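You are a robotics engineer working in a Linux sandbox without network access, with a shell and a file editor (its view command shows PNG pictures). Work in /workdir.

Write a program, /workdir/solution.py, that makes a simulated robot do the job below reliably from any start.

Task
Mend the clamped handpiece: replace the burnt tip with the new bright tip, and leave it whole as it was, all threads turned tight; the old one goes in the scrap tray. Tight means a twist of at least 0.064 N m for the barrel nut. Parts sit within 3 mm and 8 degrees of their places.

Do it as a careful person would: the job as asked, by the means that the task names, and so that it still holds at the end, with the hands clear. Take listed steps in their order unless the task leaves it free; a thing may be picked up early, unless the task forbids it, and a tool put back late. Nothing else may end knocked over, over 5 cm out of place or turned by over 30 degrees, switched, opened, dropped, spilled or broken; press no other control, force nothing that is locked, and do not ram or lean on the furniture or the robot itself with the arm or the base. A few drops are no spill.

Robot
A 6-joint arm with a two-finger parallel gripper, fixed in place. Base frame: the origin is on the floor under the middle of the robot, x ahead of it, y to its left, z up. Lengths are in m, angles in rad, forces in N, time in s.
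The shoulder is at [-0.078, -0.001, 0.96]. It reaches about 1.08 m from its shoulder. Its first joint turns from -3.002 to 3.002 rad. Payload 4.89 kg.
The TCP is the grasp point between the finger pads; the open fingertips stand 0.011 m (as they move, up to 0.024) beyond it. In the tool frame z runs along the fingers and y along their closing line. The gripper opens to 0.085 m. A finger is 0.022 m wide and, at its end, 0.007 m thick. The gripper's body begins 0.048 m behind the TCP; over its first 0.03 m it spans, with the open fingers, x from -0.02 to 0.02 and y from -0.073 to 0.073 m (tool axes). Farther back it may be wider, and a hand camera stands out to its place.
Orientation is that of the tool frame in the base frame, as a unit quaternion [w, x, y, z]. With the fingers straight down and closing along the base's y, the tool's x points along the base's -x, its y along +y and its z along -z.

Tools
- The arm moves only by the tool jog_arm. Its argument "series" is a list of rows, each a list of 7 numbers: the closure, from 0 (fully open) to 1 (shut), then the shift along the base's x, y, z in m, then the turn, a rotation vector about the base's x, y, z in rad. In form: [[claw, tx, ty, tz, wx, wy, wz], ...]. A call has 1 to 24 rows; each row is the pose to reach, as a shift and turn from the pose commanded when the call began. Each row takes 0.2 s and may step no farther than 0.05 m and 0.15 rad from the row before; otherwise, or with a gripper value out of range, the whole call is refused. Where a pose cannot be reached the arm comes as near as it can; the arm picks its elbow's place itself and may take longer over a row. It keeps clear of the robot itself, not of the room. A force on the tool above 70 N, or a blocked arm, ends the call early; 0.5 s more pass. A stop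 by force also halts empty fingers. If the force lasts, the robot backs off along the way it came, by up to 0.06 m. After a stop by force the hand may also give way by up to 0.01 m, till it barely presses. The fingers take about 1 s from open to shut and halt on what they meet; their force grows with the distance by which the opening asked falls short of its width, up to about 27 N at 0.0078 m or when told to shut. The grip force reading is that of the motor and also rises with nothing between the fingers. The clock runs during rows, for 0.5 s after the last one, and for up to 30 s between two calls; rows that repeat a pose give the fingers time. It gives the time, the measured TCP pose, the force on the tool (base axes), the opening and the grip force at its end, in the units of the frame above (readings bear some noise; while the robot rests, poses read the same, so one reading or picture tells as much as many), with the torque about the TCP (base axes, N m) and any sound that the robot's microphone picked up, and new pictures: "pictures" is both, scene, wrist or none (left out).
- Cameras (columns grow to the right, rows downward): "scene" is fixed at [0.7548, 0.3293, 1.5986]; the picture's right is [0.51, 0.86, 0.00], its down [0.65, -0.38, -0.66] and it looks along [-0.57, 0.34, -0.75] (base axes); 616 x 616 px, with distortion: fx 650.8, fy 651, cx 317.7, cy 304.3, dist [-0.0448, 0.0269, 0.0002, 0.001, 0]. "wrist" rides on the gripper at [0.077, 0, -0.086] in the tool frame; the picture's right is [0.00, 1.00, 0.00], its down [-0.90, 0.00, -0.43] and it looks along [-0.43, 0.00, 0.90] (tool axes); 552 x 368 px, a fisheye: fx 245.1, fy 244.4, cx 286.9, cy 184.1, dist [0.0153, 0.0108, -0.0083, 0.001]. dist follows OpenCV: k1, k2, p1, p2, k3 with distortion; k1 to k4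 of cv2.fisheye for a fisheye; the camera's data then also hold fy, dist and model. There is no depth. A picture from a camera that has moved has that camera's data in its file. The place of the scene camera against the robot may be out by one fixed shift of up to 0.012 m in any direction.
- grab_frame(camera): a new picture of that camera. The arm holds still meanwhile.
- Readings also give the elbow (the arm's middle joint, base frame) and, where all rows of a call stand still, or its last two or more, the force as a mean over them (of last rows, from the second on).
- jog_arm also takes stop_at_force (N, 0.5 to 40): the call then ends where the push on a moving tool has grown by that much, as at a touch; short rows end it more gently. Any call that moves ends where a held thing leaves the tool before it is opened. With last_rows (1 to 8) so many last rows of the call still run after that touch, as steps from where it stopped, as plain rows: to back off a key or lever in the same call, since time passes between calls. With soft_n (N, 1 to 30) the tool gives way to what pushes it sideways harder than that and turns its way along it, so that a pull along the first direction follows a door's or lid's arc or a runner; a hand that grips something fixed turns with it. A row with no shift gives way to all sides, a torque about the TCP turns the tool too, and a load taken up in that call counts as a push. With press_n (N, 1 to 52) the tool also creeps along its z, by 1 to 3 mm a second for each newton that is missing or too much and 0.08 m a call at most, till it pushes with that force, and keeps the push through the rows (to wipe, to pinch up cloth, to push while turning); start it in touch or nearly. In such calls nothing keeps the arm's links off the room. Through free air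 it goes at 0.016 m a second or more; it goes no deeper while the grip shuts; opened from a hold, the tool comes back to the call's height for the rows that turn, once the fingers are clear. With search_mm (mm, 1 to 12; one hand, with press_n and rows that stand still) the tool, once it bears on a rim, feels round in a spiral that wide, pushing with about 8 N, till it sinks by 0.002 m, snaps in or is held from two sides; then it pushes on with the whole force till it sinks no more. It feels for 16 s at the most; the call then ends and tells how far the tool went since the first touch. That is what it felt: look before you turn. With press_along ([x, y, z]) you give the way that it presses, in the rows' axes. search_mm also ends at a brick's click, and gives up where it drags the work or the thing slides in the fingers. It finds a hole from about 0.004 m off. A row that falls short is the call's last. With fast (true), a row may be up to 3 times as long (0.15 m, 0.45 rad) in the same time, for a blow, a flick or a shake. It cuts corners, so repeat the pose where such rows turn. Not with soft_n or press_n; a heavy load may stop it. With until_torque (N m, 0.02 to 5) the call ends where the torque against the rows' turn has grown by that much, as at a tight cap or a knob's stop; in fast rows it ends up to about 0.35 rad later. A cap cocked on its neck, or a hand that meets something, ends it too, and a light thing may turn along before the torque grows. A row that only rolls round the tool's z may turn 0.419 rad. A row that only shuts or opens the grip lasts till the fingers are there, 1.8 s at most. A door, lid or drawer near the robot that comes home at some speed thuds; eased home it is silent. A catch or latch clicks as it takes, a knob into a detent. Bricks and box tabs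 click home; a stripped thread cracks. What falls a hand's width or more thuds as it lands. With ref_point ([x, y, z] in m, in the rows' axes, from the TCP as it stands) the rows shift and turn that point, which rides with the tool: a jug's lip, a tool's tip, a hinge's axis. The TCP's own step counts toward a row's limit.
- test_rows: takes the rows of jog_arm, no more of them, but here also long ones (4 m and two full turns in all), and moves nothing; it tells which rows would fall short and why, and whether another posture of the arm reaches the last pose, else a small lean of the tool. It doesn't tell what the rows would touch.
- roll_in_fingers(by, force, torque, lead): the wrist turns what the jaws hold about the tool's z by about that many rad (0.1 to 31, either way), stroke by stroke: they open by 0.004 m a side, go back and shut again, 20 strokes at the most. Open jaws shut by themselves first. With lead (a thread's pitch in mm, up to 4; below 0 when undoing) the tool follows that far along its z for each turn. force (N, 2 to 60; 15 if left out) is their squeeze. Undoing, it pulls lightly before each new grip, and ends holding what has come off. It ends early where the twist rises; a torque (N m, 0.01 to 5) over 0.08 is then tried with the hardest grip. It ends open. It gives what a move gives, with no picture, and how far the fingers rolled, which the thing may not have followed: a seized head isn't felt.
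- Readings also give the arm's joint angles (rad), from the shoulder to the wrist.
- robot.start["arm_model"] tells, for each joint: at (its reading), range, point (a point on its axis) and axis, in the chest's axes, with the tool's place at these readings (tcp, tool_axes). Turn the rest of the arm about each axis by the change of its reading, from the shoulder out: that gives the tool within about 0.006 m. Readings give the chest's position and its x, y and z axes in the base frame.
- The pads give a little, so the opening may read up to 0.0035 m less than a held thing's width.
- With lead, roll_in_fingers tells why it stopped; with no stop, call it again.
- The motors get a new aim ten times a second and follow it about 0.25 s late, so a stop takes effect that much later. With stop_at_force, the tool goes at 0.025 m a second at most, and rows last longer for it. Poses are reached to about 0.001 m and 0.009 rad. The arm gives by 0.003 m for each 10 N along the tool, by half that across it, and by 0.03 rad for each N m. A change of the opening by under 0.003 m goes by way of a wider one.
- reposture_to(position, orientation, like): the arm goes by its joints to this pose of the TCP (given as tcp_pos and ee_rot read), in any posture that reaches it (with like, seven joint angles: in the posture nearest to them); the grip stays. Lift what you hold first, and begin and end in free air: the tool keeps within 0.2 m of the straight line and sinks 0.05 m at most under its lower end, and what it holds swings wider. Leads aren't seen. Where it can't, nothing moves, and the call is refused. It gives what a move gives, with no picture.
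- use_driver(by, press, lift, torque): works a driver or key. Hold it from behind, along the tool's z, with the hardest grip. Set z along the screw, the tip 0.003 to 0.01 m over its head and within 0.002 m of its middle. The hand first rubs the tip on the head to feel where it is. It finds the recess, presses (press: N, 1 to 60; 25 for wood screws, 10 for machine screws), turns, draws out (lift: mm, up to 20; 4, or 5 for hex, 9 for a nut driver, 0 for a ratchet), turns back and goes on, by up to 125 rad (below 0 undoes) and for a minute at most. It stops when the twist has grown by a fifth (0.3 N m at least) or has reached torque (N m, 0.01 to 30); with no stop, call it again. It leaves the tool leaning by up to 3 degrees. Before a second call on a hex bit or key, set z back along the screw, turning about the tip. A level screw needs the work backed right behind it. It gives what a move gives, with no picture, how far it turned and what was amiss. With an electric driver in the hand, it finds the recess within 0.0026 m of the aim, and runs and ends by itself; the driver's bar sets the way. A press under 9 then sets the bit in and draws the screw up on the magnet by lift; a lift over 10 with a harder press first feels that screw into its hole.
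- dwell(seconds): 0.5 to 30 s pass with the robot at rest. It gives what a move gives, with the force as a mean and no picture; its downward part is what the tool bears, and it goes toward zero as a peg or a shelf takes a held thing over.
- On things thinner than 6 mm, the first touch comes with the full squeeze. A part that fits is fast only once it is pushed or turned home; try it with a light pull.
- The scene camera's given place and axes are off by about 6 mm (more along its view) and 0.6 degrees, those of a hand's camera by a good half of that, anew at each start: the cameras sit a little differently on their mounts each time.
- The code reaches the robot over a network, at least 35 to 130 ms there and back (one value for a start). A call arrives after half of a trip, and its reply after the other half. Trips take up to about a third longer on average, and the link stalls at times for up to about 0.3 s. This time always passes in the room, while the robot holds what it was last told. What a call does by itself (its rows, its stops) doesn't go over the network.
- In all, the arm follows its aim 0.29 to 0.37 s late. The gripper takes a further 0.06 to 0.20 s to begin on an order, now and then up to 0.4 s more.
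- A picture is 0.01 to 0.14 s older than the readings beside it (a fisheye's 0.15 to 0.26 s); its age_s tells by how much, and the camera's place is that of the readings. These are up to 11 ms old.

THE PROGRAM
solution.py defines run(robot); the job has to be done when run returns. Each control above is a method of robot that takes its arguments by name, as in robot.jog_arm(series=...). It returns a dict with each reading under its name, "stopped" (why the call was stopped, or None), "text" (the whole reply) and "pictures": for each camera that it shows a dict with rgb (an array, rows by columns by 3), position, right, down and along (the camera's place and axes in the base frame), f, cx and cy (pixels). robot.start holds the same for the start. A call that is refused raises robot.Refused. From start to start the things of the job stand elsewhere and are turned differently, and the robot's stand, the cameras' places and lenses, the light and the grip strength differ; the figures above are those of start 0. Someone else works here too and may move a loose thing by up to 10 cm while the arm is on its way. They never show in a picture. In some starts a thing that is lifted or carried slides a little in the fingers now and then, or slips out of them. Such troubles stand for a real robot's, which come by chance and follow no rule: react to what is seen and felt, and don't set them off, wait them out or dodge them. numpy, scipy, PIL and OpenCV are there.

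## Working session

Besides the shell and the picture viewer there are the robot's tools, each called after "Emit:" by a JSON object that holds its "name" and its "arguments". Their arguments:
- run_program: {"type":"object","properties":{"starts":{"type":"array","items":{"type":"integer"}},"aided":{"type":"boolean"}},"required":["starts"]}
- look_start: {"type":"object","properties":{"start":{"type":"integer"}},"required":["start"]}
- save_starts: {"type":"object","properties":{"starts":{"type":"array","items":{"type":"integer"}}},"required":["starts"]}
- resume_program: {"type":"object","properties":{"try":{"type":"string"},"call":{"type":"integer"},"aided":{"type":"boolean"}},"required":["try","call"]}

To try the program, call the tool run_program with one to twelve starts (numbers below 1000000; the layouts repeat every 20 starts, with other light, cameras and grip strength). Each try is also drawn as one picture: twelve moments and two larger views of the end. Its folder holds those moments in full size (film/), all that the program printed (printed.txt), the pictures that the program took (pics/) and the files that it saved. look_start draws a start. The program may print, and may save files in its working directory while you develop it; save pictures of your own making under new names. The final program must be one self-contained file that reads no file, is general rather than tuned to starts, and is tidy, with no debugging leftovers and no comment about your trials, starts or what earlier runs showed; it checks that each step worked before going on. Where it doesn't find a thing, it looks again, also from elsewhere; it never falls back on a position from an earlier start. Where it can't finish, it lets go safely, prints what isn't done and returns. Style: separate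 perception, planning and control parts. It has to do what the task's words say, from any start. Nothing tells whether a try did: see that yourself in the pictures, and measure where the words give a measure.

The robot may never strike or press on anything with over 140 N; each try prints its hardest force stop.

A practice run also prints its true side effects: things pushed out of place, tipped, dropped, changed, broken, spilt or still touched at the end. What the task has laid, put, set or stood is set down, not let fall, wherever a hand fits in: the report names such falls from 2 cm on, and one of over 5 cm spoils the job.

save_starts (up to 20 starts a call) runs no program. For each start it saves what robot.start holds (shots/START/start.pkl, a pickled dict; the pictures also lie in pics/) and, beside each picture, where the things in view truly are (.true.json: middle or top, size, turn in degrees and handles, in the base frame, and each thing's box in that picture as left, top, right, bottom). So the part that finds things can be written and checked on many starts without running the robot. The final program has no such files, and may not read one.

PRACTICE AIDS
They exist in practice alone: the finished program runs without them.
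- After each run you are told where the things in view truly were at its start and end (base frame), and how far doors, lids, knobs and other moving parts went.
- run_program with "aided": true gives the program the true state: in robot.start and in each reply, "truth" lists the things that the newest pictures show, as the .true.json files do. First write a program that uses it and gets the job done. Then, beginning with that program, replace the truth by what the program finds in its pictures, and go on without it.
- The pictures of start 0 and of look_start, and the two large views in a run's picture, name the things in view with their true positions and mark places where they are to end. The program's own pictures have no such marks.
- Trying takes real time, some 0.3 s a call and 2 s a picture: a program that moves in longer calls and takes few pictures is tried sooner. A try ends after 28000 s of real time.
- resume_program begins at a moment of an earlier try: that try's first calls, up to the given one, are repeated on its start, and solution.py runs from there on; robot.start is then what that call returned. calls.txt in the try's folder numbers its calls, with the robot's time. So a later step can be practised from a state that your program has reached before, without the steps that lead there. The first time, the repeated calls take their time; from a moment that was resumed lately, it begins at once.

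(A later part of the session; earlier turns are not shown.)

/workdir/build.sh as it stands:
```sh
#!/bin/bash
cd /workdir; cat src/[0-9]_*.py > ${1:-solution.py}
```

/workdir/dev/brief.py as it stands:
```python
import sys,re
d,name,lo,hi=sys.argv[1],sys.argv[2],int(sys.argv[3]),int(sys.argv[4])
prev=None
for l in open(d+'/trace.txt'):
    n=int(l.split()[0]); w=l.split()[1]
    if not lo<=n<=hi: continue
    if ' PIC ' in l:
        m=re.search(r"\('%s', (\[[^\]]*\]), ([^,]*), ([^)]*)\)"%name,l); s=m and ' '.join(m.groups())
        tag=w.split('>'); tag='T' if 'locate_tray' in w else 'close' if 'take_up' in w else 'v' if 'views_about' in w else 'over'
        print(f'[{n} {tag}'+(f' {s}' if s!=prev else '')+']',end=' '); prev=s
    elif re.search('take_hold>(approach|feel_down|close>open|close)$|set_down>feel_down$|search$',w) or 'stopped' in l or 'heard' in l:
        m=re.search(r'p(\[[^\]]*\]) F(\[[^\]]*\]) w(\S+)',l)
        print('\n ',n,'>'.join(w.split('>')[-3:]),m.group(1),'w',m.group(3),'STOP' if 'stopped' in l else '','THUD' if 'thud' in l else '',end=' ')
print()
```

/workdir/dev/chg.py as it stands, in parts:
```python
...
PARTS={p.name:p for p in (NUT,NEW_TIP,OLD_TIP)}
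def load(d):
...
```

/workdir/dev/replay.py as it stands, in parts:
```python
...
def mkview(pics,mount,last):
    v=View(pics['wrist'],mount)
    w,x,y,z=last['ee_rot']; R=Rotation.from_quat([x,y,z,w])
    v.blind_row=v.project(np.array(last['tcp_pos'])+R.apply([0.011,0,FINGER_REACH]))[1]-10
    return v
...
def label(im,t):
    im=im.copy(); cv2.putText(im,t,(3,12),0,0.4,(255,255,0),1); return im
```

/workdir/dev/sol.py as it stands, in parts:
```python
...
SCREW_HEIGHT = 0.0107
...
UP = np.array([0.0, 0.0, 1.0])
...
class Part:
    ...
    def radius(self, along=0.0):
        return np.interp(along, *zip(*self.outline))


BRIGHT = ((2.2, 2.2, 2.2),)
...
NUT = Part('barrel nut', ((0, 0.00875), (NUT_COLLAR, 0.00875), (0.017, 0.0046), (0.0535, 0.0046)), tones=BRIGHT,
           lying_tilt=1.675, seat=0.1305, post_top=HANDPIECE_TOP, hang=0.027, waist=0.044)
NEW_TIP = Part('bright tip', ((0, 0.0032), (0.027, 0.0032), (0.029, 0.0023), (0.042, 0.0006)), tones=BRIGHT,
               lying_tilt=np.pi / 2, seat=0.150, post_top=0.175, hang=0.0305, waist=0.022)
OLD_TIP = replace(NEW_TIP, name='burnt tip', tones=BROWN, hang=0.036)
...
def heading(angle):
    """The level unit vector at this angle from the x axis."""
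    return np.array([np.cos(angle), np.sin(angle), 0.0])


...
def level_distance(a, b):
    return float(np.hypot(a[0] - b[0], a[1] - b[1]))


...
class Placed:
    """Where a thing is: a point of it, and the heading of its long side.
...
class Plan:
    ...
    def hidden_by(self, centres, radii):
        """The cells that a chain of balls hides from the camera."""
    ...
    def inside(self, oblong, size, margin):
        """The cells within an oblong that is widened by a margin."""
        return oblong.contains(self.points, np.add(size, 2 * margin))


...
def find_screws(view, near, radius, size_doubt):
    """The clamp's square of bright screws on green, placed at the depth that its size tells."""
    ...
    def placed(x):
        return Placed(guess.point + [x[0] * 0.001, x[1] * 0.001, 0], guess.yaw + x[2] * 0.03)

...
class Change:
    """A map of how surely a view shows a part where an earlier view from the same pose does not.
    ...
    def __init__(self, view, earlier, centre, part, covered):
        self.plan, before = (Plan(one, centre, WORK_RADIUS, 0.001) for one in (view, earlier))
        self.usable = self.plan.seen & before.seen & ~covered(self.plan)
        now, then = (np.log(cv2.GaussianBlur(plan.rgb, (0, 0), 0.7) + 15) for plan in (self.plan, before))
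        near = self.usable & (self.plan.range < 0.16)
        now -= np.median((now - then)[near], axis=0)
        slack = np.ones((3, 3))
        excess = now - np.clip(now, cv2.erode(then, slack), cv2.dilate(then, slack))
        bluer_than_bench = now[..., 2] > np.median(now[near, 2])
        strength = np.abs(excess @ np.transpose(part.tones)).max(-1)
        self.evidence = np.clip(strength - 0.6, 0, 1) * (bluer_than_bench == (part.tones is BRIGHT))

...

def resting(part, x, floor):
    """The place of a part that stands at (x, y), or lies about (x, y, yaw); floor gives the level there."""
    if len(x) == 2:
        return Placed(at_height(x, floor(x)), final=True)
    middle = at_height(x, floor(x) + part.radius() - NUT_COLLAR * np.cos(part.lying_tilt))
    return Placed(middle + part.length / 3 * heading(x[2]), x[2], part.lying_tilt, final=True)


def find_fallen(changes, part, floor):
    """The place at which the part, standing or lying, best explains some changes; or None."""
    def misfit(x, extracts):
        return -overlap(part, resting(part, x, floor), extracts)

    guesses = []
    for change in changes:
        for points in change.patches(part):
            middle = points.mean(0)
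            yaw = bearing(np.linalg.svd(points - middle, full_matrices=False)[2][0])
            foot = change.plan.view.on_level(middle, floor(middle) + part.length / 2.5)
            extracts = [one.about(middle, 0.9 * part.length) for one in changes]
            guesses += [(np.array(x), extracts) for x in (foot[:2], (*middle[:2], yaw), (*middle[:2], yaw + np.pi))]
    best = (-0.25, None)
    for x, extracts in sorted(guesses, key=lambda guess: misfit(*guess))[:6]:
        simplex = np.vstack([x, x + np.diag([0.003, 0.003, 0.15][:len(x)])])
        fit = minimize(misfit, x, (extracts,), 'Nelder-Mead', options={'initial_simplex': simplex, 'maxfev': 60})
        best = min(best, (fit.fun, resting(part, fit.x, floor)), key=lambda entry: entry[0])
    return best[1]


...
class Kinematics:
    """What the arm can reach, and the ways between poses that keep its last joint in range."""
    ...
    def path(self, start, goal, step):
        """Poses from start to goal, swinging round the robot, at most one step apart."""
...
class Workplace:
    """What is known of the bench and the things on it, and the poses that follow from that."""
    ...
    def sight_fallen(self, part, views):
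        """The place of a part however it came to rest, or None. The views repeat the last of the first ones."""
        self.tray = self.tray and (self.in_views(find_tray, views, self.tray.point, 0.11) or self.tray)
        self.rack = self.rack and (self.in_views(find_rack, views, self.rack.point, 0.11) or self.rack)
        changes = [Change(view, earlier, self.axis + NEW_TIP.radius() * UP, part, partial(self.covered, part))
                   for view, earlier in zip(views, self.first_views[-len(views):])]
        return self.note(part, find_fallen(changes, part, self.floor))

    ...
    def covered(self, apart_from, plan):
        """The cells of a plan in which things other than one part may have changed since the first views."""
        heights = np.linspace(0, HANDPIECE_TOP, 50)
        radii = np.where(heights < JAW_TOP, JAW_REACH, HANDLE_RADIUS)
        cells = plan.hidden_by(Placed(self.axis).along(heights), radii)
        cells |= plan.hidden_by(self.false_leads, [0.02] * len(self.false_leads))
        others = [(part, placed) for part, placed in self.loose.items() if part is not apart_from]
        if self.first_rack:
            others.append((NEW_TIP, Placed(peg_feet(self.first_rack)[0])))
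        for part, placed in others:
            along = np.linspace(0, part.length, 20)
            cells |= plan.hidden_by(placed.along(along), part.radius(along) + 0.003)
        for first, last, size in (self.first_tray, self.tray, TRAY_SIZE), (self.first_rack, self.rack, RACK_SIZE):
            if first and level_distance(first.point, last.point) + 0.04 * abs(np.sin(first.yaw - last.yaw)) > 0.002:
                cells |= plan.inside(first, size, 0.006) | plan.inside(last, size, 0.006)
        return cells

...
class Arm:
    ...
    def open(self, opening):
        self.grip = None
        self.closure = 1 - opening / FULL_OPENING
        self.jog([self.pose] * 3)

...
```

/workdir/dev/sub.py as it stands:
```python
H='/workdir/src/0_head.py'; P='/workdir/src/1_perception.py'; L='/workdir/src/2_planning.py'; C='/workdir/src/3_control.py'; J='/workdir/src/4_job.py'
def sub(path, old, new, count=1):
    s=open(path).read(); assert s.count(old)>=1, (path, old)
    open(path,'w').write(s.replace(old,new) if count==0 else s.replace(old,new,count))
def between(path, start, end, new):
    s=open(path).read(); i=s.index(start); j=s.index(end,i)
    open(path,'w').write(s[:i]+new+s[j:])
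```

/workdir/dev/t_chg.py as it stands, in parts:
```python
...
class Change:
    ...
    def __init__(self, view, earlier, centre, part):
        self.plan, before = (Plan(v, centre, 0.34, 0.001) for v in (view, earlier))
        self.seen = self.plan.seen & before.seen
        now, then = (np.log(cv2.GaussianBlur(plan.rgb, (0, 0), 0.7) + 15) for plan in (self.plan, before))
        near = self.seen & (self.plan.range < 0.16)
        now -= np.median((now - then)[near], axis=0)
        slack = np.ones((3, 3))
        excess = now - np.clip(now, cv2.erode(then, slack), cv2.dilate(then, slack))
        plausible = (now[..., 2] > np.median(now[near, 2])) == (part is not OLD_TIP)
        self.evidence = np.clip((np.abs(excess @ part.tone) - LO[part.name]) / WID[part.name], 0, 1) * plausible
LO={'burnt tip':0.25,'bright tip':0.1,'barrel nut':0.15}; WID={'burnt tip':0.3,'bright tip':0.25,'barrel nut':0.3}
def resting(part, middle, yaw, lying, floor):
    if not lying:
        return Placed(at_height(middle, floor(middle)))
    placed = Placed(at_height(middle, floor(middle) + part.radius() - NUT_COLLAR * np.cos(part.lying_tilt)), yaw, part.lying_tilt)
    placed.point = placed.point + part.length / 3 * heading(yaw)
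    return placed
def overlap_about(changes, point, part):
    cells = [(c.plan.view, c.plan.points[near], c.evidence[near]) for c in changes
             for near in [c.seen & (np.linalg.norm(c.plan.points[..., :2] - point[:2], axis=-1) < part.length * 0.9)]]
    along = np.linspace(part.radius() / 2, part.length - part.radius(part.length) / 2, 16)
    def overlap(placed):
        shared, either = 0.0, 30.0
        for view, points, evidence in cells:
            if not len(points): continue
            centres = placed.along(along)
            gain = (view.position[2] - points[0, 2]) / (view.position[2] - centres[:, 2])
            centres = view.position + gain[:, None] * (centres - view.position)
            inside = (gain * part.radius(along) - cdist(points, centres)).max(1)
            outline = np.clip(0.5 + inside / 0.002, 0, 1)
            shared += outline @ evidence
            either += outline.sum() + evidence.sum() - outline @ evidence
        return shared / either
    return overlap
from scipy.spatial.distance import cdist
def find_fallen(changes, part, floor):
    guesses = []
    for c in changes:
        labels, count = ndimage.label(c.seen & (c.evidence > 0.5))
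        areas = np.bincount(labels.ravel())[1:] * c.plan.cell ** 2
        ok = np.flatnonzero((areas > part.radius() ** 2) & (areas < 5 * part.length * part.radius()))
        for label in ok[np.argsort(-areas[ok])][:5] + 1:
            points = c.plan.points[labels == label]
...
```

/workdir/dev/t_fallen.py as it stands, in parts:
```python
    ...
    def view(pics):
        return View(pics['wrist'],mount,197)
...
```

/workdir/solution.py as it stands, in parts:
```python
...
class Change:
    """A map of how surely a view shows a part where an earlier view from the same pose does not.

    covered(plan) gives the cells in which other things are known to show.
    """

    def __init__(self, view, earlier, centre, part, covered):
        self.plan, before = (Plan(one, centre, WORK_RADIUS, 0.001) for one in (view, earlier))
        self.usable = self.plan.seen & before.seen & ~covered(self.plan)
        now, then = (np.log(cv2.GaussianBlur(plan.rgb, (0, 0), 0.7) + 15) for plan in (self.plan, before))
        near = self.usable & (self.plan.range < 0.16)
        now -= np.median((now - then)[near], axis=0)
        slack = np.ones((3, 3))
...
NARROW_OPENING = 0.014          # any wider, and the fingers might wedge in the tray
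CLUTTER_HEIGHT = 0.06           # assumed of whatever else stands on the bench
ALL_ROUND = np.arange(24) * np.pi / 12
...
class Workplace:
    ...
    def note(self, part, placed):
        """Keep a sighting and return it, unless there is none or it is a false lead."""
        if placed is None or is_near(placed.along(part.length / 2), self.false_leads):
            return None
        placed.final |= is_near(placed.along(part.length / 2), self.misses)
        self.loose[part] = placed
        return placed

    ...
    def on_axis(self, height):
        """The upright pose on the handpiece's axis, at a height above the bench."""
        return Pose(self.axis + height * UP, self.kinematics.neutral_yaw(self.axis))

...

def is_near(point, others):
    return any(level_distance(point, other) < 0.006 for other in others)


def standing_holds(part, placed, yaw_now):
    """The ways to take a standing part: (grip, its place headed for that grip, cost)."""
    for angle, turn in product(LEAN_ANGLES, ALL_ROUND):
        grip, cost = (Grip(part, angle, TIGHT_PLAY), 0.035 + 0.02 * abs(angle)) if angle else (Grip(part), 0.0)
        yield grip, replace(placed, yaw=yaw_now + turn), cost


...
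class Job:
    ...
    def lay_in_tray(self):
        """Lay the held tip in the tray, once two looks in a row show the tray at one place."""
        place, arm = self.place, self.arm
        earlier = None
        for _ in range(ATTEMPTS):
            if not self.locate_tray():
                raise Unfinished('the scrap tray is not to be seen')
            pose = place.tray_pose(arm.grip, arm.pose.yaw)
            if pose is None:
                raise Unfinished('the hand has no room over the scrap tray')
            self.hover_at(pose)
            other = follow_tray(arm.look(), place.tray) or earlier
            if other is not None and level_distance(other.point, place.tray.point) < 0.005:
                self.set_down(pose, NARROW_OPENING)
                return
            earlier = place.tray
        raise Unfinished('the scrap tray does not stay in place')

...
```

```bash
cd /workdir && python dev/brief.py runs/039_start23 'burnt tip' 95 374 | cut -c1-220; grep -o "^[0-9]* \|('scrap', [^)]*)" runs/039_start23/trace.txt | paste -sd' ' | grep -oP "\d+  \('scrap', [^)]*\)" | awk '{k=$3$4$5$6; if(k!=p)print; p=k}'; echo == 45;  python dev/brief.py runs/039_start45 'burnt tip' 66 177 | cut -c1-220; echo == 33; python dev/brief.py runs/039_start33 'burnt tip' 94 198 | cut -c1-220;  echo == 49; python dev/brief.py runs/039_start49 'burnt tip' 76 198 | cut -c1-220
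```

```text
  97 scrap_old_tip>_drop [0.6146, -0.427, 1.0365] w 0.0338  THUD [104 T [0.588, -0.384, 0.763] -100.0 89] [107 T] [110 T] [114 T] [117 T] 
  120 grip_on_axis>take_hold>approach [0.6097, -0.3399, 0.9463] w 0.0289   
  122 take_hold>close>open [0.6086, -0.3394, 0.9448] w 0.0039   [130 over] [133 over] [136 over] [139 over] [142 over] [149 over] [152 over] [155 over] [158 over] [161 over] [168 over] [171 over] [174 over] [177 over] [1
  186 take_up>take_hold>approach [0.6071, -0.4655, 0.7876] w 0.03   
  187 take_up>take_hold>feel_down [0.6078, -0.4652, 0.7873] w 0.03 STOP  
  188 take_up>take_hold>feel_down [0.6073, -0.4647, 0.7873] w 0.0296 STOP  
  190 take_hold>close>open [0.6077, -0.4657, 0.7884] w 0.0028   [199 over] [202 over] [205 over] [208 over] [211 over] 
  217 take_up>take_hold>approach [0.6133, -0.4695, 0.7873] w 0.029   
  218 take_up>take_hold>feel_down [0.6133, -0.4694, 0.7873] w 0.029 STOP  
  219 take_up>take_hold>feel_down [0.6132, -0.4694, 0.7873] w 0.029 STOP  
  221 take_hold>close>open [0.6131, -0.4694, 0.7884] w 0.0047   [230 over] [233 over] [236 over] [239 over] [242 over] 
  248 take_up>take_hold>approach [0.6774, -0.476, 0.7874] w 0.0298   
  250 take_up>take_hold>feel_down [0.6767, -0.4748, 0.7874] w 0.0298 STOP  
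  251 take_up>take_hold>feel_down [0.6772, -0.4744, 0.7873] w 0.0298 STOP  
  253 take_hold>close>open [0.6773, -0.4746, 0.7881] w 0.0035   [263 over] [266 over] [269 over] [272 over] [275 over] 
  281 take_up>take_hold>approach [0.6771, -0.4806, 0.7876] w 0.0296   
  283 take_up>take_hold>feel_down [0.6766, -0.4794, 0.7874] w 0.0296 STOP  
  284 take_up>take_hold>feel_down [0.6768, -0.4793, 0.7874] w 0.0296 STOP  
  286 take_hold>close>open [0.677, -0.4796, 0.7884] w 0.0052   [295 over] [298 over] [301 over] [304 over] [307 over] 
  313 take_up>take_hold>approach [0.6974, -0.4799, 0.7875] w 0.0292   
  316 take_up>take_hold>feel_down [0.6972, -0.4795, 0.7875] w 0.0292 STOP  
  317 take_up>take_hold>feel_down [0.6966, -0.4789, 0.7873] w 0.0292 STOP  
  319 take_hold>close>open [0.6966, -0.4787, 0.7888] w 0.004   [329 over] [332 over] [335 over] [338 over] [341 over] 
  347 take_up>take_hold>approach [0.6864, -0.4933, 0.7875] w 0.0292   
  349 take_up>take_hold>feel_down [0.6871, -0.4929, 0.7876] w 0.0292 STOP  
  350 take_up>take_hold>feel_down [0.6871, -0.493, 0.7877] w 0.0292 STOP  
  352 take_hold>close>open [0.6865, -0.4921, 0.7887] w 0.005   [359 v] [364 close] 
  366 take_up>take_hold>approach [0.5512, -0.4945, 0.7989] w 0.0285   
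  368 take_hold>close>open [0.5517, -0.4953, 0.7989] w 0.0064   
  370 take_up>take_hold>close [0.5517, -0.4953, 0.7989] w 0.0066   
  374 fit_new_tip>fit>_drop [0.6091, -0.3408, 1.0367] w 0.0339  THUD 
3  ('scrap', [0.612, -0.424, 0.764], 120.0, None)
54  ('scrap', [0.614, -0.426, 0.764], 122.0, None)
199  ('scrap', [0.632, -0.438, 0.764], 92.0, None)
230  ('scrap', [0.641, -0.452, 0.764], 68.0, None)
263  ('scrap', [0.659, -0.44, 0.764], 39.0, None)
295  ('scrap', [0.678, -0.44, 0.764], 14.0, None)
329  ('scrap', [0.666, -0.454, 0.764], 39.0, None)
359  ('scrap', [0.686, -0.453, 0.764], 13.0, None)
== 45

  68 scrap_old_tip>_drop [0.7064, 0.2007, 1.0384] w 0.0341  THUD [75 T [0.671, 0.218, 0.781] -48.0 0] [78 T] [81 T] [85 T] [88 T] 
  91 grip_on_axis>take_hold>approach [0.6204, 0.2394, 0.9457] w 0.0286   
  94 take_hold>close>open [0.6212, 0.2402, 0.9469] w 0.004   [102 over] [105 over] [108 over] [111 over] [114 over] 
  121 take_up>take_hold>approach [0.6767, 0.2094, 0.8027] w 0.0178   
  129 take_hold>close>open [0.6776, 0.2095, 0.7994] w 0.0063   
  131 take_up>take_hold>close [0.6776, 0.2095, 0.7994] w 0.0061   [138 T [0.733, 0.155, 1.017] -44.0 40] [143 over [0.688, 0.144, 0.876] -103.0 17] 
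  146 lay_in_tray>set_down>feel_down [0.7049, 0.1754, 0.8057] w 0.0061 STOP  
  147 lay_in_tray>set_down>feel_down [0.7049, 0.1753, 0.8057] w 0.0061   
  148 lay_in_tray>set_down>feel_down [0.7049, 0.1752, 0.8056] w 0.0061 STOP  
  149 lay_in_tray>set_down>feel_down [0.7049, 0.1752, 0.8057] w 0.0061   [158 T [0.713, 0.189, 0.767] -31.0 89] [161 v] [166 close] 
  168 take_up>take_hold>approach [0.5987, 0.0873, 0.8011] w 0.0289   
  171 take_hold>close>open [0.5999, 0.088, 0.8002] w 0.006   
  173 take_up>take_hold>close [0.5999, 0.088, 0.8002] w 0.0058   
  177 fit_new_tip>fit>_drop [0.6195, 0.2395, 1.0387] w 0.034  THUD 
== 33

  96 scrap_old_tip>_drop [0.8541, 0.1616, 1.0374] w 0.0342  THUD [103 T [0.794, 0.222, 0.789] -55.0 0] [106 T] [109 T] [113 T] [116 T] 
  119 grip_on_axis>take_hold>approach [0.7698, 0.2398, 0.9464] w 0.0286   
  120 take_hold>close>open [0.7697, 0.2398, 0.9466] w 0.004   [128 over] [131 over] [134 over] [137 over] [140 over] [147 over] [150 over] [153 over] [156 over] [159 over] [166 over] [169 over] [172 over] [175 over] [178
  189 take_up>take_hold>approach [0.7354, 0.135, 0.8003] w 0.0283   
  192 take_hold>close>open [0.7351, 0.1354, 0.8005] w 0.0063   
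  194 take_up>take_hold>close [0.7351, 0.1354, 0.8004] w 0.0063   
  198 fit_new_tip>fit>_drop [0.7706, 0.2411, 1.0374] w 0.0339  THUD 
== 49

  78 scrap_old_tip>_drop [0.7598, 0.1168, 1.0366] w 0.0339  THUD [85 T [0.713, 0.096, 0.763] -46.0 89] [88 T] [91 T] [95 T] [98 T] 
  101 grip_on_axis>take_hold>approach [0.7221, 0.189, 0.948] w 0.0286   
  105 take_hold>close>open [0.72, 0.1902, 0.9457] w 0.0039   [113 over] [116 over] [119 over] [122 over] [125 over] 
  131 take_up>take_hold>approach [0.7051, 0.0931, 0.7928] w 0.0238 STOP  [141 over] [144 over] [147 over] [150 over] [153 over] 
  159 take_up>take_hold>approach [0.7033, 0.0927, 0.796] w 0.0237 STOP  [169 over] [172 over] [175 over] [178 over] [181 over] [185 v] [190 close] 
  192 take_up>take_hold>approach [0.6831, 0.1075, 0.7991] w 0.0285   
  194 take_hold>close>open [0.6841, 0.1071, 0.7992] w 0.0063   
  196 take_up>take_hold>close [0.6841, 0.1071, 0.7992] w 0.0063   
```

```bash
cd /workdir && cat > /tmp/e5.py <<'E'
import sys; sys.path.insert(0,'dev')
from sub import *
sub(L,"        cells |= plan.hidden_by(self.false_leads, [0.02] * len(self.false_leads))\n","")
sub(L,"plan.inside(first, size, 0.006) | plan.inside(last, size, 0.006)","plan.inside(first, size, 0.009) | plan.inside(last, size, 0.009)")
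between(P,"        self.usable = self.plan.seen","def resting(",'''        self.seen = self.plan.seen & before.seen
        self.open = self.seen & ~covered(self.plan)
        now, then = (np.log(cv2.GaussianBlur(plan.rgb, (0, 0), 0.7) + 15) for plan in (self.plan, before))
        near = self.open & (self.plan.range < 0.16)
        now -= np.median((now - then)[near], axis=0)
        slack = np.ones((3, 3))
        excess = now - np.clip(now, cv2.erode(then, slack), cv2.dilate(then, slack))
        strength = np.abs(excess @ np.transpose(part.tones)).max(-1)
        lighter_than_bench = now[..., 2] > np.median(now[near, 2])
        self.evidence = np.clip(strength - 0.6, 0, 1) * self.open * (lighter_than_bench == (part.tones is BRIGHT))

    def patches(self, part):
        """The points of each of the largest changed patches that are of about the part's size."""
        labels, _ = ndimage.label(self.evidence > 0.5)
        areas = np.bincount(labels.ravel()) * self.plan.cell ** 2
        fitting = np.flatnonzero((areas > part.radius() ** 2) & (areas < 5 * part.length * part.radius()))
        return [self.plan.points[labels == label] for label in fitting[np.argsort(-areas[fitting])][:5]]

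    def about(self, point, radius):
        """The camera's place, and the points, the evidence and the weights of the cells about a point."""
        near = self.seen & (np.linalg.norm(self.plan.points[..., :2] - point[:2], axis=-1) < radius)
        return self.plan.view.position, self.plan.points[near], self.evidence[near], np.where(self.open[near], 1, 0.4)


def overlap(part, placed, extracts):
    """How well the outline of a part at a place overlaps the evidence in extracts of changes."""
    along = np.linspace(part.radius() / 2, part.length - part.radius(part.length) / 2, 16)
    centres = placed.along(along)
    shared, either = 0.0, 30.0
    for eye, points, evidence, weights in extracts:
        if len(points):
            gain = (eye[2] - points[0, 2]) / (eye[2] - centres[:, 2])
            depth = (gain * part.radius(along) - cdist(points, eye + gain[:, None] * (centres - eye))).max(1)
            outline = np.clip(0.5 + depth / 0.002, 0, 1)
            shared += outline @ evidence
            either += outline @ (weights - evidence) + evidence.sum()
    return shared / either


''')
E
python /tmp/e5.py; ./build.sh dev/sol.py; sed -i 's/best = (-0.25, None)/best = (-0.05, None)/' dev/sol.py
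cat > dev/t_chg3.py <<'E'
import sys; sys.path.insert(0,'dev')
from chg import *
from multiprocessing import Pool
def truth_place(part,t):
    if t['tilt']<20: return Placed(np.array([*t['centre'][:2],t['foot_top_z'][0]]))
    y=np.radians(t['yaw']-90); return Placed(np.array(t['centre'])+part.length/2*heading(y),y,np.pi/2)
def work(d):
    mount,axis,log=pickle.load(open(d+'/log.pkl','rb'))
    s=int(d.split('start')[1]); st=pickle.load(open(f'shots/{s%20+20}/start.pkl','rb'))
    sv=[mkview(p,mount,l) for n,w,p,t,l in log if w.endswith('survey>views_from>look')]
    yaw=next(s.yaw for s in (find_screws(v,axis+SCREW_HEIGHT*UP,0.01,0.02) for v in sv) if s)
    place=Workplace(Kinematics(st),Placed(axis+SCREW_HEIGHT*UP,yaw),sv)
    ag=[(n,mkview(p,mount,l),{x['name']:x for x in t or []}) for n,w,p,t,l in log if 'locate_fallen' in w]
    inj=[(int(l.split()[-1]),PARTS[' '.join(l.split()[1:3])]) for l in open(d+'/printed.txt') if l.startswith('INJECT')]
    out=[]; done=set()
    for i in range(0,len(ag),5):
        n=ag[i][0]; views=[v for _,v,_ in ag[i:i+5]]; T={}
        for _,_,t in ag[i:i+5]: T.update(t)
        part=[p for k,p in inj if k<n][-1]
        if part is NEW_TIP and T.get(part.name,{'centre':[0,0,1]})['centre'][2]>0.9: part=NUT
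        t=T.get(part.name); key=(part.name,t and tuple(t['centre']),tuple(T['scrap']['top']) if 'scrap' in T else 0)
        if key in done: continue
        done.add(key)
        place.loose={p:truth_place(p,T[p.name]) for p in PARTS.values() if p.name in T and T[p.name]['centre'][2]<0.85 and p is not part and p is not OLD_TIP}
        f=place.sight_fallen(part,views)
        def score(f,ch): return round(overlap(part,f,[c.about(f.along(part.length/2),0.9*part.length) for c in ch]),2) if f else 0
        ch=[Change(v,r,place.axis+0.0032*UP,part,partial(place.covered,part)) for v,r in zip(views,sv[-5:])]
        sc=score(f,ch); ph=None
        if t and f:
            a=np.linspace(-0.003,part.length+0.003,20); tp=truth_place(part,t)
            ch=[Change(v,r,place.axis+0.0032*UP,part,lambda plan: place.covered(part,plan)|plan.hidden_by(tp.along(a),a*0+part.radius()+0.008)) for v,r in zip(views,sv[-5:])]
            ph=score(find_fallen(ch,part,place.floor),ch)
        e=t and f and np.round((f.along(part.length/2)-t['centre'])*1000)
        out.append((part.name,d[5:],n,t and f"tilt {t['tilt']:3d} z {t['foot_top_z'][0]-place.bench:.3f} d {level_distance(t['centre'],place.axis):.3f}",'score',sc,'next',ph,f and round(f.tilt,1),e))
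    return out
if __name__=='__main__':
    with Pool(2) as p: R=p.map(work,sys.argv[1:],1)
    for o in sorted([o for r in R for o in r],key=lambda o:o[:3]): print(*o)
E
time python dev/t_chg3.py runs/038_* runs/039_*
```

```text
barrel nut 038_start23 471 tilt   0 z 0.001 d 0.064 score 0.59 next 0 0.0 [-1. -1. -1.]
barrel nut 038_start26 73 tilt  96 z -0.767 d 0.398 score 0 next None None None
barrel nut 038_start28 78 tilt  92 z -0.001 d 0.197 score 0.71 next 0 1.7 [ 1.  2. -1.]
barrel nut 038_start28 275 tilt  92 z -0.001 d 0.197 score 0.73 next 0 1.7 [ 1.  2. -1.]
barrel nut 038_start28 340 tilt  96 z -0.004 d 0.170 score 0.8 next 0 1.7 [2. 0. 0.]
barrel nut 038_start31 75 tilt  96 z -0.767 d 0.286 score 0 next None None None
barrel nut 038_start33 73 tilt  96 z -0.004 d 0.238 score 0.69 next 0.3 1.7 [1. 1. 1.]
barrel nut 038_start34 71 tilt  96 z -0.764 d 0.235 score 0 next None None None
barrel nut 039_start23 72 tilt  96 z -0.006 d 0.063 score 0.72 next 0 1.7 [ 0.  1. -0.]
barrel nut 039_start23 478 tilt  96 z -0.006 d 0.063 score 0.72 next 0 1.7 [-0.  1. -0.]
barrel nut 039_start23 544 tilt  80 z -0.002 d 0.033 score 0.71 next 0 1.7 [-0. -0. -6.]
barrel nut 039_start23 699 tilt  96 z -0.007 d 0.109 score 0.79 next 0 1.7 [ 1. -0. -0.]
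barrel nut 039_start33 71 tilt  96 z -0.009 d 0.074 score 0.71 next 0 1.7 [1. 1. 1.]
barrel nut 039_start47 78 tilt  96 z -0.008 d 0.216 score 0.79 next 0.19 1.7 [ 2. -0. -0.]
barrel nut 039_start49 329 tilt   0 z 0.000 d 0.048 score 0.58 next 0 0.0 [ 2. -0. -1.]
barrel nut 039_start50 73 tilt  90 z -0.002 d 0.081 score 0.65 next 0 1.7 [ 1. -1. -2.]
barrel nut 039_start52 76 tilt  96 z -0.008 d 0.409 score 0 next None None None
barrel nut 039_start57 71 tilt  72 z -0.003 d 0.076 score 0.63 next 0 1.7 [  2.   2. -10.]
barrel nut 039_start57 263 tilt  72 z -0.003 d 0.076 score 0.62 next 0.08 1.7 [  3.   2. -10.]
barrel nut 039_start58 99 tilt  96 z -0.008 d 0.187 score 0.8 next 0 1.7 [ 0. -2.  1.]
bright tip 038_start20 167 tilt  87 z -0.001 d 0.102 score 0.64 next 0.12 1.6 [ 0. -1. -1.]
bright tip 038_start20 217 tilt  90 z -0.001 d 0.109 score 0.68 next 0.09 1.6 [-0. -0.  0.]
bright tip 038_start21 180 tilt  90 z -0.001 d 0.063 score 0.66 next 0.07 1.6 [-1. -0.  1.]
bright tip 038_start22 170 tilt   0 z 0.008 d 0.023 score 0.07 next 0.07 0.0 [106. 141.  -8.]
bright tip 038_start23 287 tilt 109 z -0.004 d 0.189 score 0.57 next 0 1.6 [-5. -6. -4.]
bright tip 038_start23 363 tilt  90 z -0.000 d 0.110 score 0.64 next 0.09 1.6 [ 1.  0. -1.]
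bright tip 038_start24 234 tilt   0 z -0.000 d 0.107 score 0.47 next 0.09 0.0 [ 0. -0.  0.]
bright tip 038_start28 207 tilt   0 z 0.000 d 0.092 score 0.34 next 0.1 0.0 [-1.  0. -0.]
bright tip 038_start33 211 tilt  89 z 0.008 d 0.100 score 0.44 next 0.37 1.6 [ 7. -2.  1.]
bright tip 038_start36 234 tilt  90 z -0.001 d 0.076 score 0.69 next 0.27 1.6 [-1.  1.  1.]
bright tip 038_start36 285 tilt  90 z -0.001 d 0.170 score 0.68 next 0.28 1.6 [0. 0. 1.]
bright tip 038_start39 174 tilt  89 z -0.001 d 0.066 score 0.45 next 0.25 1.6 [-1.  1. -0.]
bright tip 039_start23 390 tilt  89 z -0.000 d 0.101 score 0.64 next 0.29 1.6 [ 0. -0. -1.]
bright tip 039_start33 215 tilt   0 z -0.001 d 0.088 score 0.51 next 0.27 0.0 [-1.  1.  1.]
bright tip 039_start33 267 tilt   0 z -0.001 d 0.102 score 0.32 next 0.27 0.0 [-0.  0.  1.]
bright tip 039_start33 311 tilt   0 z -0.001 d 0.082 score 0.29 next 0.27 0.0 [0. 1. 1.]
bright tip 039_start45 193 tilt   0 z -0.001 d 0.050 score 0.26 next 0.18 0.0 [1. 1. 1.]
bright tip 039_start47 224 tilt  90 z -0.001 d 0.054 score 0.72 next 0.4 1.6 [ 0. -0. -0.]
bright tip 039_start47 253 tilt  90 z -0.001 d 0.054 score 0.71 next 0.4 1.6 [ 0. -0. -0.]
bright tip 039_start49 218 tilt   0 z 0.000 d 0.059 score 0.29 next 0.11 0.0 [ 0.  0. -0.]
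bright tip 039_start50 221 tilt  89 z -0.001 d 0.052 score 0.7 next 0.16 1.6 [ 0. -0.  0.]
bright tip 039_start55 158 tilt 106 z -0.004 d 0.049 score 0.57 next 0.23 1.6 [-2. -1. -2.]
bright tip 039_start55 228 tilt  89 z -0.001 d 0.112 score 0.72 next 0.1 1.6 [-1.  0.  1.]
bright tip 039_start57 145 tilt   0 z -0.000 d 0.068 score 0.3 next 0.25 0.0 [-1.  1.  0.]
bright tip 039_start58 242 tilt  89 z -0.001 d 0.079 score 0.59 next 0.26 1.6 [ 1. -0.  1.]
bright tip 039_start58 292 tilt  89 z -0.001 d 0.102 score 0.61 next 0.25 1.6 [1. 0. 1.]
burnt tip 038_start20 82 tilt   0 z 0.000 d 0.053 score 0.66 next 0.12 0.0 [ 1. -1. -0.]
burnt tip 038_start21 97 tilt  89 z -0.001 d 0.064 score 0.61 next 0 1.6 [ 0. -0.  1.]
burnt tip 038_start22 84 tilt   0 z 0.004 d 0.052 score 0.55 next 0 0.0 [-0. -0.  0.]
burnt tip 038_start23 85 tilt 107 z -0.003 d 0.046 score 0.23 next 0.07 0.0 [-16.  10.  24.]
burnt tip 038_start23 120 tilt 107 z -0.003 d 0.046 score 0.25 next 0.07 0.0 [-17.  10.  24.]
burnt tip 038_start23 152 tilt 107 z -0.003 d 0.046 score 0.19 next 0.07 0.0 [-17.  11.  24.]
burnt tip 038_start23 184 tilt 107 z -0.003 d 0.046 score 0.15 next 0 0.0 [-17.  10.  24.]
burnt tip 038_start23 224 tilt 107 z -0.003 d 0.046 score 0.25 next 0.09 0.0 [-17.   9.  24.]
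burnt tip 038_start24 103 tilt  90 z -0.001 d 0.104 score 0.64 next 0 1.6 [-0.  0.  1.]
burnt tip 038_start24 184 tilt  89 z 0.003 d 0.076 score 0.63 next 0 1.6 [0. 1. 1.]
burnt tip 038_start28 119 tilt 107 z -0.004 d 0.047 score 0.48 next 0 1.6 [ 1.  1. -3.]
burnt tip 038_start33 115 tilt  90 z -0.001 d 0.065 score 0.52 next 0.47 1.6 [1. 0. 1.]
burnt tip 038_start36 89 tilt  90 z -0.001 d 0.096 score 0.32 next 0.25 1.6 [ 2. -2.  1.]
burnt tip 038_start36 129 tilt  90 z -0.001 d 0.093 score 0.22 next 0.22 1.6 [ 73. -64.   1.]
burnt tip 038_start36 162 tilt  90 z -0.001 d 0.089 score 0.3 next 0.3 1.6 [ 29. -93.   1.]
burnt tip 038_start39 87 tilt  89 z 0.003 d 0.075 score 0 next None None None
burnt tip 038_start39 121 tilt  89 z 0.003 d 0.075 score 0.09 next 0.09 1.6 [  4. -82.  -4.]
burnt tip 039_start23 130 tilt  89 z -0.000 d 0.049 score 0.51 next 0.08 1.6 [15. -2. -1.]
burnt tip 039_start23 199 tilt  89 z -0.000 d 0.049 score 0.51 next 0.28 1.6 [15. -2. -1.]
burnt tip 039_start23 230 tilt  89 z -0.000 d 0.049 score 0.51 next 0.28 1.6 [14. -2. -1.]
burnt tip 039_start23 263 tilt  89 z -0.000 d 0.049 score 0.51 next 0.34 1.6 [15. -2. -1.]
burnt tip 039_start23 295 tilt  89 z -0.000 d 0.049 score 0.5 next 0.32 1.6 [15. -2. -1.]
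burnt tip 039_start23 329 tilt  89 z -0.000 d 0.049 score 0.51 next 0.43 1.6 [15. -2. -1.]
burnt tip 039_start33 128 tilt   0 z 0.007 d 0.030 score 0.41 next 0 0.0 [-0.  0.  3.]
burnt tip 039_start45 102 tilt   0 z -0.001 d 0.055 score 0.37 next 0 0.0 [1. 0. 1.]
burnt tip 039_start47 140 tilt  90 z -0.001 d 0.131 score 0.63 next 0.2 1.6 [ 0.  0. -0.]
burnt tip 039_start49 113 tilt  89 z -0.001 d 0.094 score 0.57 next 0 1.6 [-9. -8. -0.]
burnt tip 039_start50 135 tilt 107 z -0.004 d 0.049 score 0.47 next 0 1.6 [-11.   2.  -4.]
burnt tip 039_start55 111 tilt  89 z -0.761 d 0.238 score 0 next None None None
burnt tip 039_start58 156 tilt  90 z -0.001 d 0.167 score 0.57 next 0 1.6 [-0. -1.  1.]
real	4m27.551s
user	7m58.809s
sys	0m23.342s
```

```bash
cd /workdir && ./build.sh dev/sol.py && python - <<'E'
import ast,re,collections
s=open('dev/sol.py').read(); t=ast.parse(s)
defs=set()
for n in ast.walk(t):
    if isinstance(n,(ast.FunctionDef,ast.ClassDef)): defs.add(n.name)
    if isinstance(n,ast.Name) and isinstance(n.ctx,ast.Store): defs.add(n.id)
    if isinstance(n,ast.Attribute) and isinstance(n.ctx,ast.Store): defs.add(n.attr)
    if isinstance(n,ast.alias): defs.add((n.asname or n.name))
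uses=collections.Counter()
for n in ast.walk(t):
    if isinstance(n,ast.Name) and isinstance(n.ctx,ast.Load): uses[n.id]+=1
    if isinstance(n,ast.Attribute) and isinstance(n.ctx,ast.Load): uses[n.attr]+=1
print('unused',[d for d in defs if not uses[d]])
import builtins
args={a.arg for n in ast.walk(t) if isinstance(n,ast.arguments) for a in n.args+n.kwonlyargs+[x for x in (n.vararg,n.kwarg) if x]}|{n.name for n in ast.walk(t) if isinstance(n,ast.ExceptHandler)}
print('undefined',{n.id for n in ast.walk(t) if isinstance(n,ast.Name) and n.id not in defs|args and not hasattr(builtins,n.id)})
print('long',[(i+1,len(l)) for i,l in enumerate(s.split('\n')) if len(l)>120], len(s.split('\n')))
E
sed -n '/^class Workplace/,/def way_in/p' src/2_planning.py; sed -n '/def locate_tray/,/def set_down/p' src/4_job.py
```

```text
unused ['_', '__init__', 'run']
undefined set()
long [] 1637
class Workplace:
    """What is known of the bench and the things on it, and the poses that follow from that."""

    def __init__(self, kinematics, clamp, views):
        self.kinematics = kinematics
        self.clamp = clamp
        self.bench = clamp.point[2] - SCREW_HEIGHT
        self.axis = at_height(clamp.point, self.bench)
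        self.safe_height = self.bench + HANDPIECE_TOP + NUT.length + FINGER_REACH + 0.008
        self.first_views = views
        self.map = BenchMap(views, self.axis)
        self.tray = self.first_tray = self.in_views(find_tray, views, self.axis, 0.25)
        self.rack = self.first_rack = self.in_views(find_loaded_rack, views, self.axis, 0.25)
        for thing, size in self.oblongs():
            if thing is not self.clamp:
                self.map.count_as_bare(thing, size)
        self.loose = {}             # the places of the parts that are on the bench or the rack
        self.misses = []            # the points at which a part was seen but not got
        self.false_leads = []       # the points at which that happened twice
        self.note_on_rack(self.rack)

    def in_views(self, find, views, near, radius):
        """What a finder of oblongs finds in the latest of the views that shows it, or None."""
        return next(filter(None, (find(view, self.bench, near, radius) for view in reversed(views))), None)

    def oblongs(self):
        """The clamp's plate, the tray and the rack, as far as they have been seen, with their sizes."""
        things = (self.clamp, PLATE_SIZE), (self.tray, TRAY_SIZE), (self.rack, RACK_SIZE)
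        return [(thing, size) for thing, size in things if thing]

    def floor(self, point):
        """The level on which a part would rest at a point."""
        for thing, size in self.oblongs():
            if thing.contains(point, size):
                return self.bench + TRAY_FLOOR if thing is self.tray else thing.point[2]
        return self.bench

    def sight(self, part, view, near, radius):
        """The place of the nut upright on the bench, or of the bright tip on its peg; or None."""
        if part is NUT:
            return self.note(NUT, find_standing_nut(view, self.map, near, radius))
        return self.note_on_rack(find_loaded_rack(view, self.bench, near, radius))

    def follow(self, part, view, placed):
        """The same, measured anew close to where it was."""
        if part is NUT:
            return self.sight(NUT, view, placed.point, 0.015)
        return self.note_on_rack(follow_rack(view, self.rack))

    def sight_fallen(self, part, views):
        """The place of a part however it came to rest, or None. The views repeat the last of the first ones."""
        self.tray = self.tray and (self.in_views(find_tray, views, self.tray.point, 0.11) or self.tray)
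        self.rack = self.rack and (self.in_views(find_rack, views, self.rack.point, 0.11) or self.rack)
        changes = [Change(view, earlier, self.axis + NEW_TIP.radius() * UP, part, partial(self.covered, part))
                   for view, earlier in zip(views, self.first_views[-len(views):])]
        return self.note(part, find_fallen(changes, part, self.floor))

    def note_on_rack(self, rack):
        self.rack = rack or self.rack
        return rack and self.note(NEW_TIP, Placed(peg_feet(rack)[0]))

    def note(self, part, placed):
        """Keep a sighting and return it, unless there is none or it is a false lead."""
        if placed is None or is_near(placed.along(part.length / 2), self.false_leads):
            return None
        placed.final |= is_near(placed.along(part.length / 2), self.misses)
        self.loose[part] = placed
        return placed

    def note_miss(self, part):
        """Give up a sighting that came to nothing; the second time at one point, for good."""
        point = self.loose.pop(part).along(part.length / 2)
        (self.false_leads if is_near(point, self.misses) else self.misses).append(point)

    def on_axis(self, height):
        """The upright pose on the handpiece's axis, at a height above the bench."""
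        return Pose(self.axis + height * UP, self.kinematics.neutral_yaw(self.axis))

    def above(self, pose, extra_height=0.0):
        """The nearest pose above this one from which the hand passes over everything."""
        return self.kinematics.within_reach(pose.at(at_height(pose.point, self.safe_height + extra_height)))

    def columns(self, apart_from):
        """The things that the hand has to keep clear of, but for the one at this place."""
        things = [(self.axis, HANDLE_RADIUS, HANDPIECE_TOP), (self.axis, JAW_REACH, JAW_TOP),
                  (self.axis, KNOB_REACH, KNOB_TOP)]
        things += [(placed.point, part.radius(), part.length + RACK_HEIGHT)
                   for part, placed in self.loose.items() if placed.tilt == 0]
        return np.array([(point[0], point[1], radius, self.bench + top) for point, radius, top in things
                         if level_distance(point, apart_from) > 0.025]).reshape(-1, 4)

    def clutter(self):
        """Columns for the broad things on the map, other than those of the job."""
        points = self.map.points[::5, ::5][ndimage.binary_erosion(self.map.cluttered, iterations=3)[::5, ::5]]
        for thing, _ in self.oblongs():
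            points = points[np.linalg.norm(points[:, :2] - thing.point[:2], axis=1) > 0.055]
        return np.column_stack([points[:, :2], np.full((len(points), 2), [0.005, self.bench + CLUTTER_HEIGHT])])

    def ledges(self):
        """Columns for the low things on which a fingertip might land."""
        plan, columns = self.map.plan, []
        for thing, size in self.oblongs():
            hollow = plan.inside(thing, size, -0.004) & (thing is self.tray)
            columns += [(x, y, 0.001, thing.point[2]) for x, y, _ in plan.points[plan.inside(thing, size, 0) & ~hollow]]
        return np.array(columns)

    def covered(self, apart_from, plan):
        """The cells of a plan in which things other than one part may have changed since the first views."""
        heights = np.linspace(0, HANDPIECE_TOP, 50)
        radii = np.where(heights < JAW_TOP, JAW_REACH, HANDLE_RADIUS)
        cells = plan.hidden_by(Placed(self.axis).along(heights), radii)
        others = [(part, placed) for part, placed in self.loose.items() if part is not apart_from]
        if self.first_rack:
            others.append((NEW_TIP, Placed(peg_feet(self.first_rack)[0])))
        for part, placed in others:
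            along = np.linspace(0, part.length, 20)
            cells |= plan.hidden_by(placed.along(along), part.radius(along) + 0.003)
        for first, last, size in (self.first_tray, self.tray, TRAY_SIZE), (self.first_rack, self.rack, RACK_SIZE):
            if first and level_distance(first.point, last.point) + 0.04 * abs(np.sin(first.yaw - last.yaw)) > 0.002:
                cells |= plan.inside(first, size, 0.009) | plan.inside(last, size, 0.009)
        return cells

    def way_in(self, pose):
    def locate_tray(self, loaded=False):
        """Look for the tray, or only for one with a tip in it. Returns whether it is seen."""
        def find(view, near, radius):
            tray = find_tray(view, self.place.bench, near, radius)
            self.place.tray = tray or self.place.tray
            return tray if tray is not None and (not loaded or tray_holds_tip(view, tray)) else None

        near = self.place.tray.point if self.place.tray else self.place.axis
        return self.locate(find, near, confirm=True) is not None

    def locate_standing(self, part):
        """The place of the nut upright on the bench, or of the bright tip on its peg; or None."""
        return None if part is OLD_TIP else self.locate(partial(self.place.sight, part), self.last_seen[part])

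    def locate_fallen(self, part):
        """The place of a part as it shows when the first views of the bench are taken again, or None."""
        self.go_over(self.survey_poses[0])
        self.arm.open(FULL_OPENING)
        return self.place.sight_fallen(part, self.views_from(self.survey_poses))

    def locate_part(self, part):
        """The place of a loose part, or None."""
        if part is NEW_TIP and part in self.slipped:    # beside its peg, it might pass for being on it
            return self.locate_fallen(part) or self.locate_standing(part)
        return self.locate_standing(part) or self.locate_fallen(part)

    # -- survey ------------------------------------------------------------------------------

    def first_sight_of_clamp(self):
        """Find the clamp with the hand camera, where the scene camera suggests or by a sweep."""
        height = max(self.arm.pose.point[2], USUAL_BENCH_HEIGHT + 0.35)

        def clamp_below(point):
            yaw = self.kinematics.neutral_yaw(point)
            view, = self.views_from([Pose(at_height(point - 0.07 * heading(yaw), height), yaw)])
            for patch in clamp_candidates(view, point, 0.4):
                clamp = find_screws(view, patch, 0.035, 0.15)
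                if clamp is not None:
                    return clamp
            return None

        base = at_height(self.kinematics.base, USUAL_BENCH_HEIGHT + SCREW_HEIGHT)
        for fresh in (False, True):
            for point in clamp_candidates(self.arm.look_at_scene() if fresh else self.scene, base, 1.0):
                clamp = clamp_below(point)
                if clamp is not None:
                    return clamp
        seen_from_scene = self.scene.on_level(self.scene.position + self.scene.axes[:, 2], base[2])
        for turn in (0, 0.35, -0.35, 0.7, -0.7, 1.05, -1.05):
            clamp = clamp_below(base + 0.65 * heading(bearing(seen_from_scene - base) + turn))
            if clamp is not None:
                return clamp
        raise Unfinished('the clamp is not to be seen')

    def survey(self):
        """Measure the hand camera's mount and the handpiece's place, and map the bench."""
        clamp = self.first_sight_of_clamp()
        neutral = self.kinematics.neutral_yaw(clamp.point)
        square = neutral + wrapped(clamp.yaw - neutral, np.pi / 2)
        views = []
        for extra_height in (0.0, 0.03, 0.06):
            above = clamp.point + (HANDPIECE_TOP + 0.045 + extra_height) * UP
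            self.survey_poses = [Pose(above + tilt * (0.045 * UP - 0.09 * heading(neutral)),
                                      square + turn * np.pi / 2, lean_toward(neutral, tilt))
                                 for turn, tilt in ((-1, 0), (-1, 0.45), (0, 0), (1, 0.45), (1, 0))]
            views += self.views_from(self.survey_poses)
            mount, measured, agreeing = calibrate(views, clamp)
            if agreeing >= 5:
                break
        else:
            raise Unfinished('the views of the clamp do not agree')
        self.arm.mount = mount
        self.place = place = Workplace(self.kinematics, measured, [view.remounted(mount) for view in views])
        self.last_seen = {NUT: place.axis, NEW_TIP: place.rack.point if place.rack else place.axis}

    # -- parts on the bench ------------------------------------------------------------------

    @contextmanager
    def minding_slips(self):
        """If the held part slips away, note where, and go on after the block."""
        try:
            yield
        except Slipped as slip:
            print(f'Note: {slip}.')
            self.slipped.add(self.arm.grip.part)
            self.last_seen[self.arm.grip.part] = self.arm.pose.point
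            self.arm.open(NARROW_OPENING)

    def take_hold(self, grip, pose):
        """Bring the fingers about a part and shut them on it; if it is not there, draw back."""
        arm = self.arm
        arm.open(grip.opening)
        if not grip.crosswise:
            about_it = arm.approach(pose)
        else:
            about_it = arm.approach(pose.backed(0.003)) and arm.feel_down(pose.backed(-0.005))
            arm.go(arm.pose.backed(0.001))
        if about_it and arm.close(grip):
            return True
        arm.open(grip.opening)
        self.withdraw()
        return False

    def take_up(self, part, expected):
        """Lift a loose part, once a close look shows it where it is expected. Returns whether it came."""
        place, arm = self.place, self.arm
        for _ in range(3):
            grip, pose = place.grasp(part, expected, arm.pose.yaw)
            if grip is None:
                return False
            arm.open(grip.opening)
            self.hover_at(pose)
            placed = expected if expected.final else place.follow(part, arm.look(), expected)
            if placed is None:
                return False
            if is_near(placed.point, [expected.point]):
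                break
            expected = placed
        else:
            return False
        if not self.take_hold(grip, pose.at(pose.point + placed.point - expected.point)):
            return False
        del place.loose[part]
        self.withdraw()
        return True

    def pick_up(self, part):
        """Find a loose part and lift it, held so that it can go where it belongs. Returns whether it is."""
        for _ in range(ATTEMPTS):
            placed = self.locate_part(part)
            if placed is None:
                break
            if not self.take_up(part, placed):
                self.place.note_miss(part)
            elif self.place.suits(self.arm.grip):
                return True
            else:
                self.put_aside()
        return False

    def set_down(self, pose, opening):
```

```bash
cd /workdir && cat > /tmp/e6.py <<'E'
import sys; sys.path.insert(0,'dev')
from sub import *
sub(L,'''        self.misses = []            # the points at which a part was seen but not got
        self.false_leads = []       # the points at which that happened twice
''','''        self.misses = []            # the parts that were seen but not got, each with the point of its middle
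''')
between(L,"    def note(self, part, placed):","    def on_axis(",'''    def note(self, part, placed):
        """Keep a sighting and return it, unless there is none or it has twice come to nothing."""
        if placed is None:
            return None
        middle = placed.along(part.length / 2)
        misses = sum(other is part and level_distance(middle, point) < SAME_PLACE for other, point in self.misses)
        if misses >= 2:
            return None
        self.loose[part] = replace(placed, final=placed.final or misses > 0)
        return self.loose[part]

    def note_miss(self, part):
        """Give up a sighting that came to nothing."""
        self.misses.append((part, self.loose.pop(part).along(part.length / 2)))

''')
between(L,"def is_near(","def standing_holds(","")
sub(L,"CLUTTER_HEIGHT = 0.06 ","SAME_PLACE = 0.006              # the most by which two sightings of a thing at rest differ\nCLUTTER_HEIGHT = 0.06 ")
sub(J,"if is_near(placed.point, [expected.point]):","if level_distance(placed.point, expected.point) < SAME_PLACE:")
sub(J,"level_distance(other.point, place.tray.point) < 0.005:","level_distance(other.point, place.tray.point) < SAME_PLACE:")
sub(J,'''        """Lift a loose part, once a close look shows it where it is expected. Returns whether it came."""''','''        """Lift a loose part, once a last look shows it where it is expected. Returns whether it came."""''')
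sub(P,'''    covered(plan) gives the cells in which other things are known to show.
''','''    covered(plan) gives the cells in which other things may have changed; the rest are open.
''')
E
python /tmp/e6.py; ./build.sh; python -m py_compile solution.py; awk 'length>120' solution.py; rm -rf src_v040; cp -r src src_v040; cp solution.py dev/solution_v040.py; grep -n "INJECT\|debug\|pickle" solution.py
```

```text
(no output)
```

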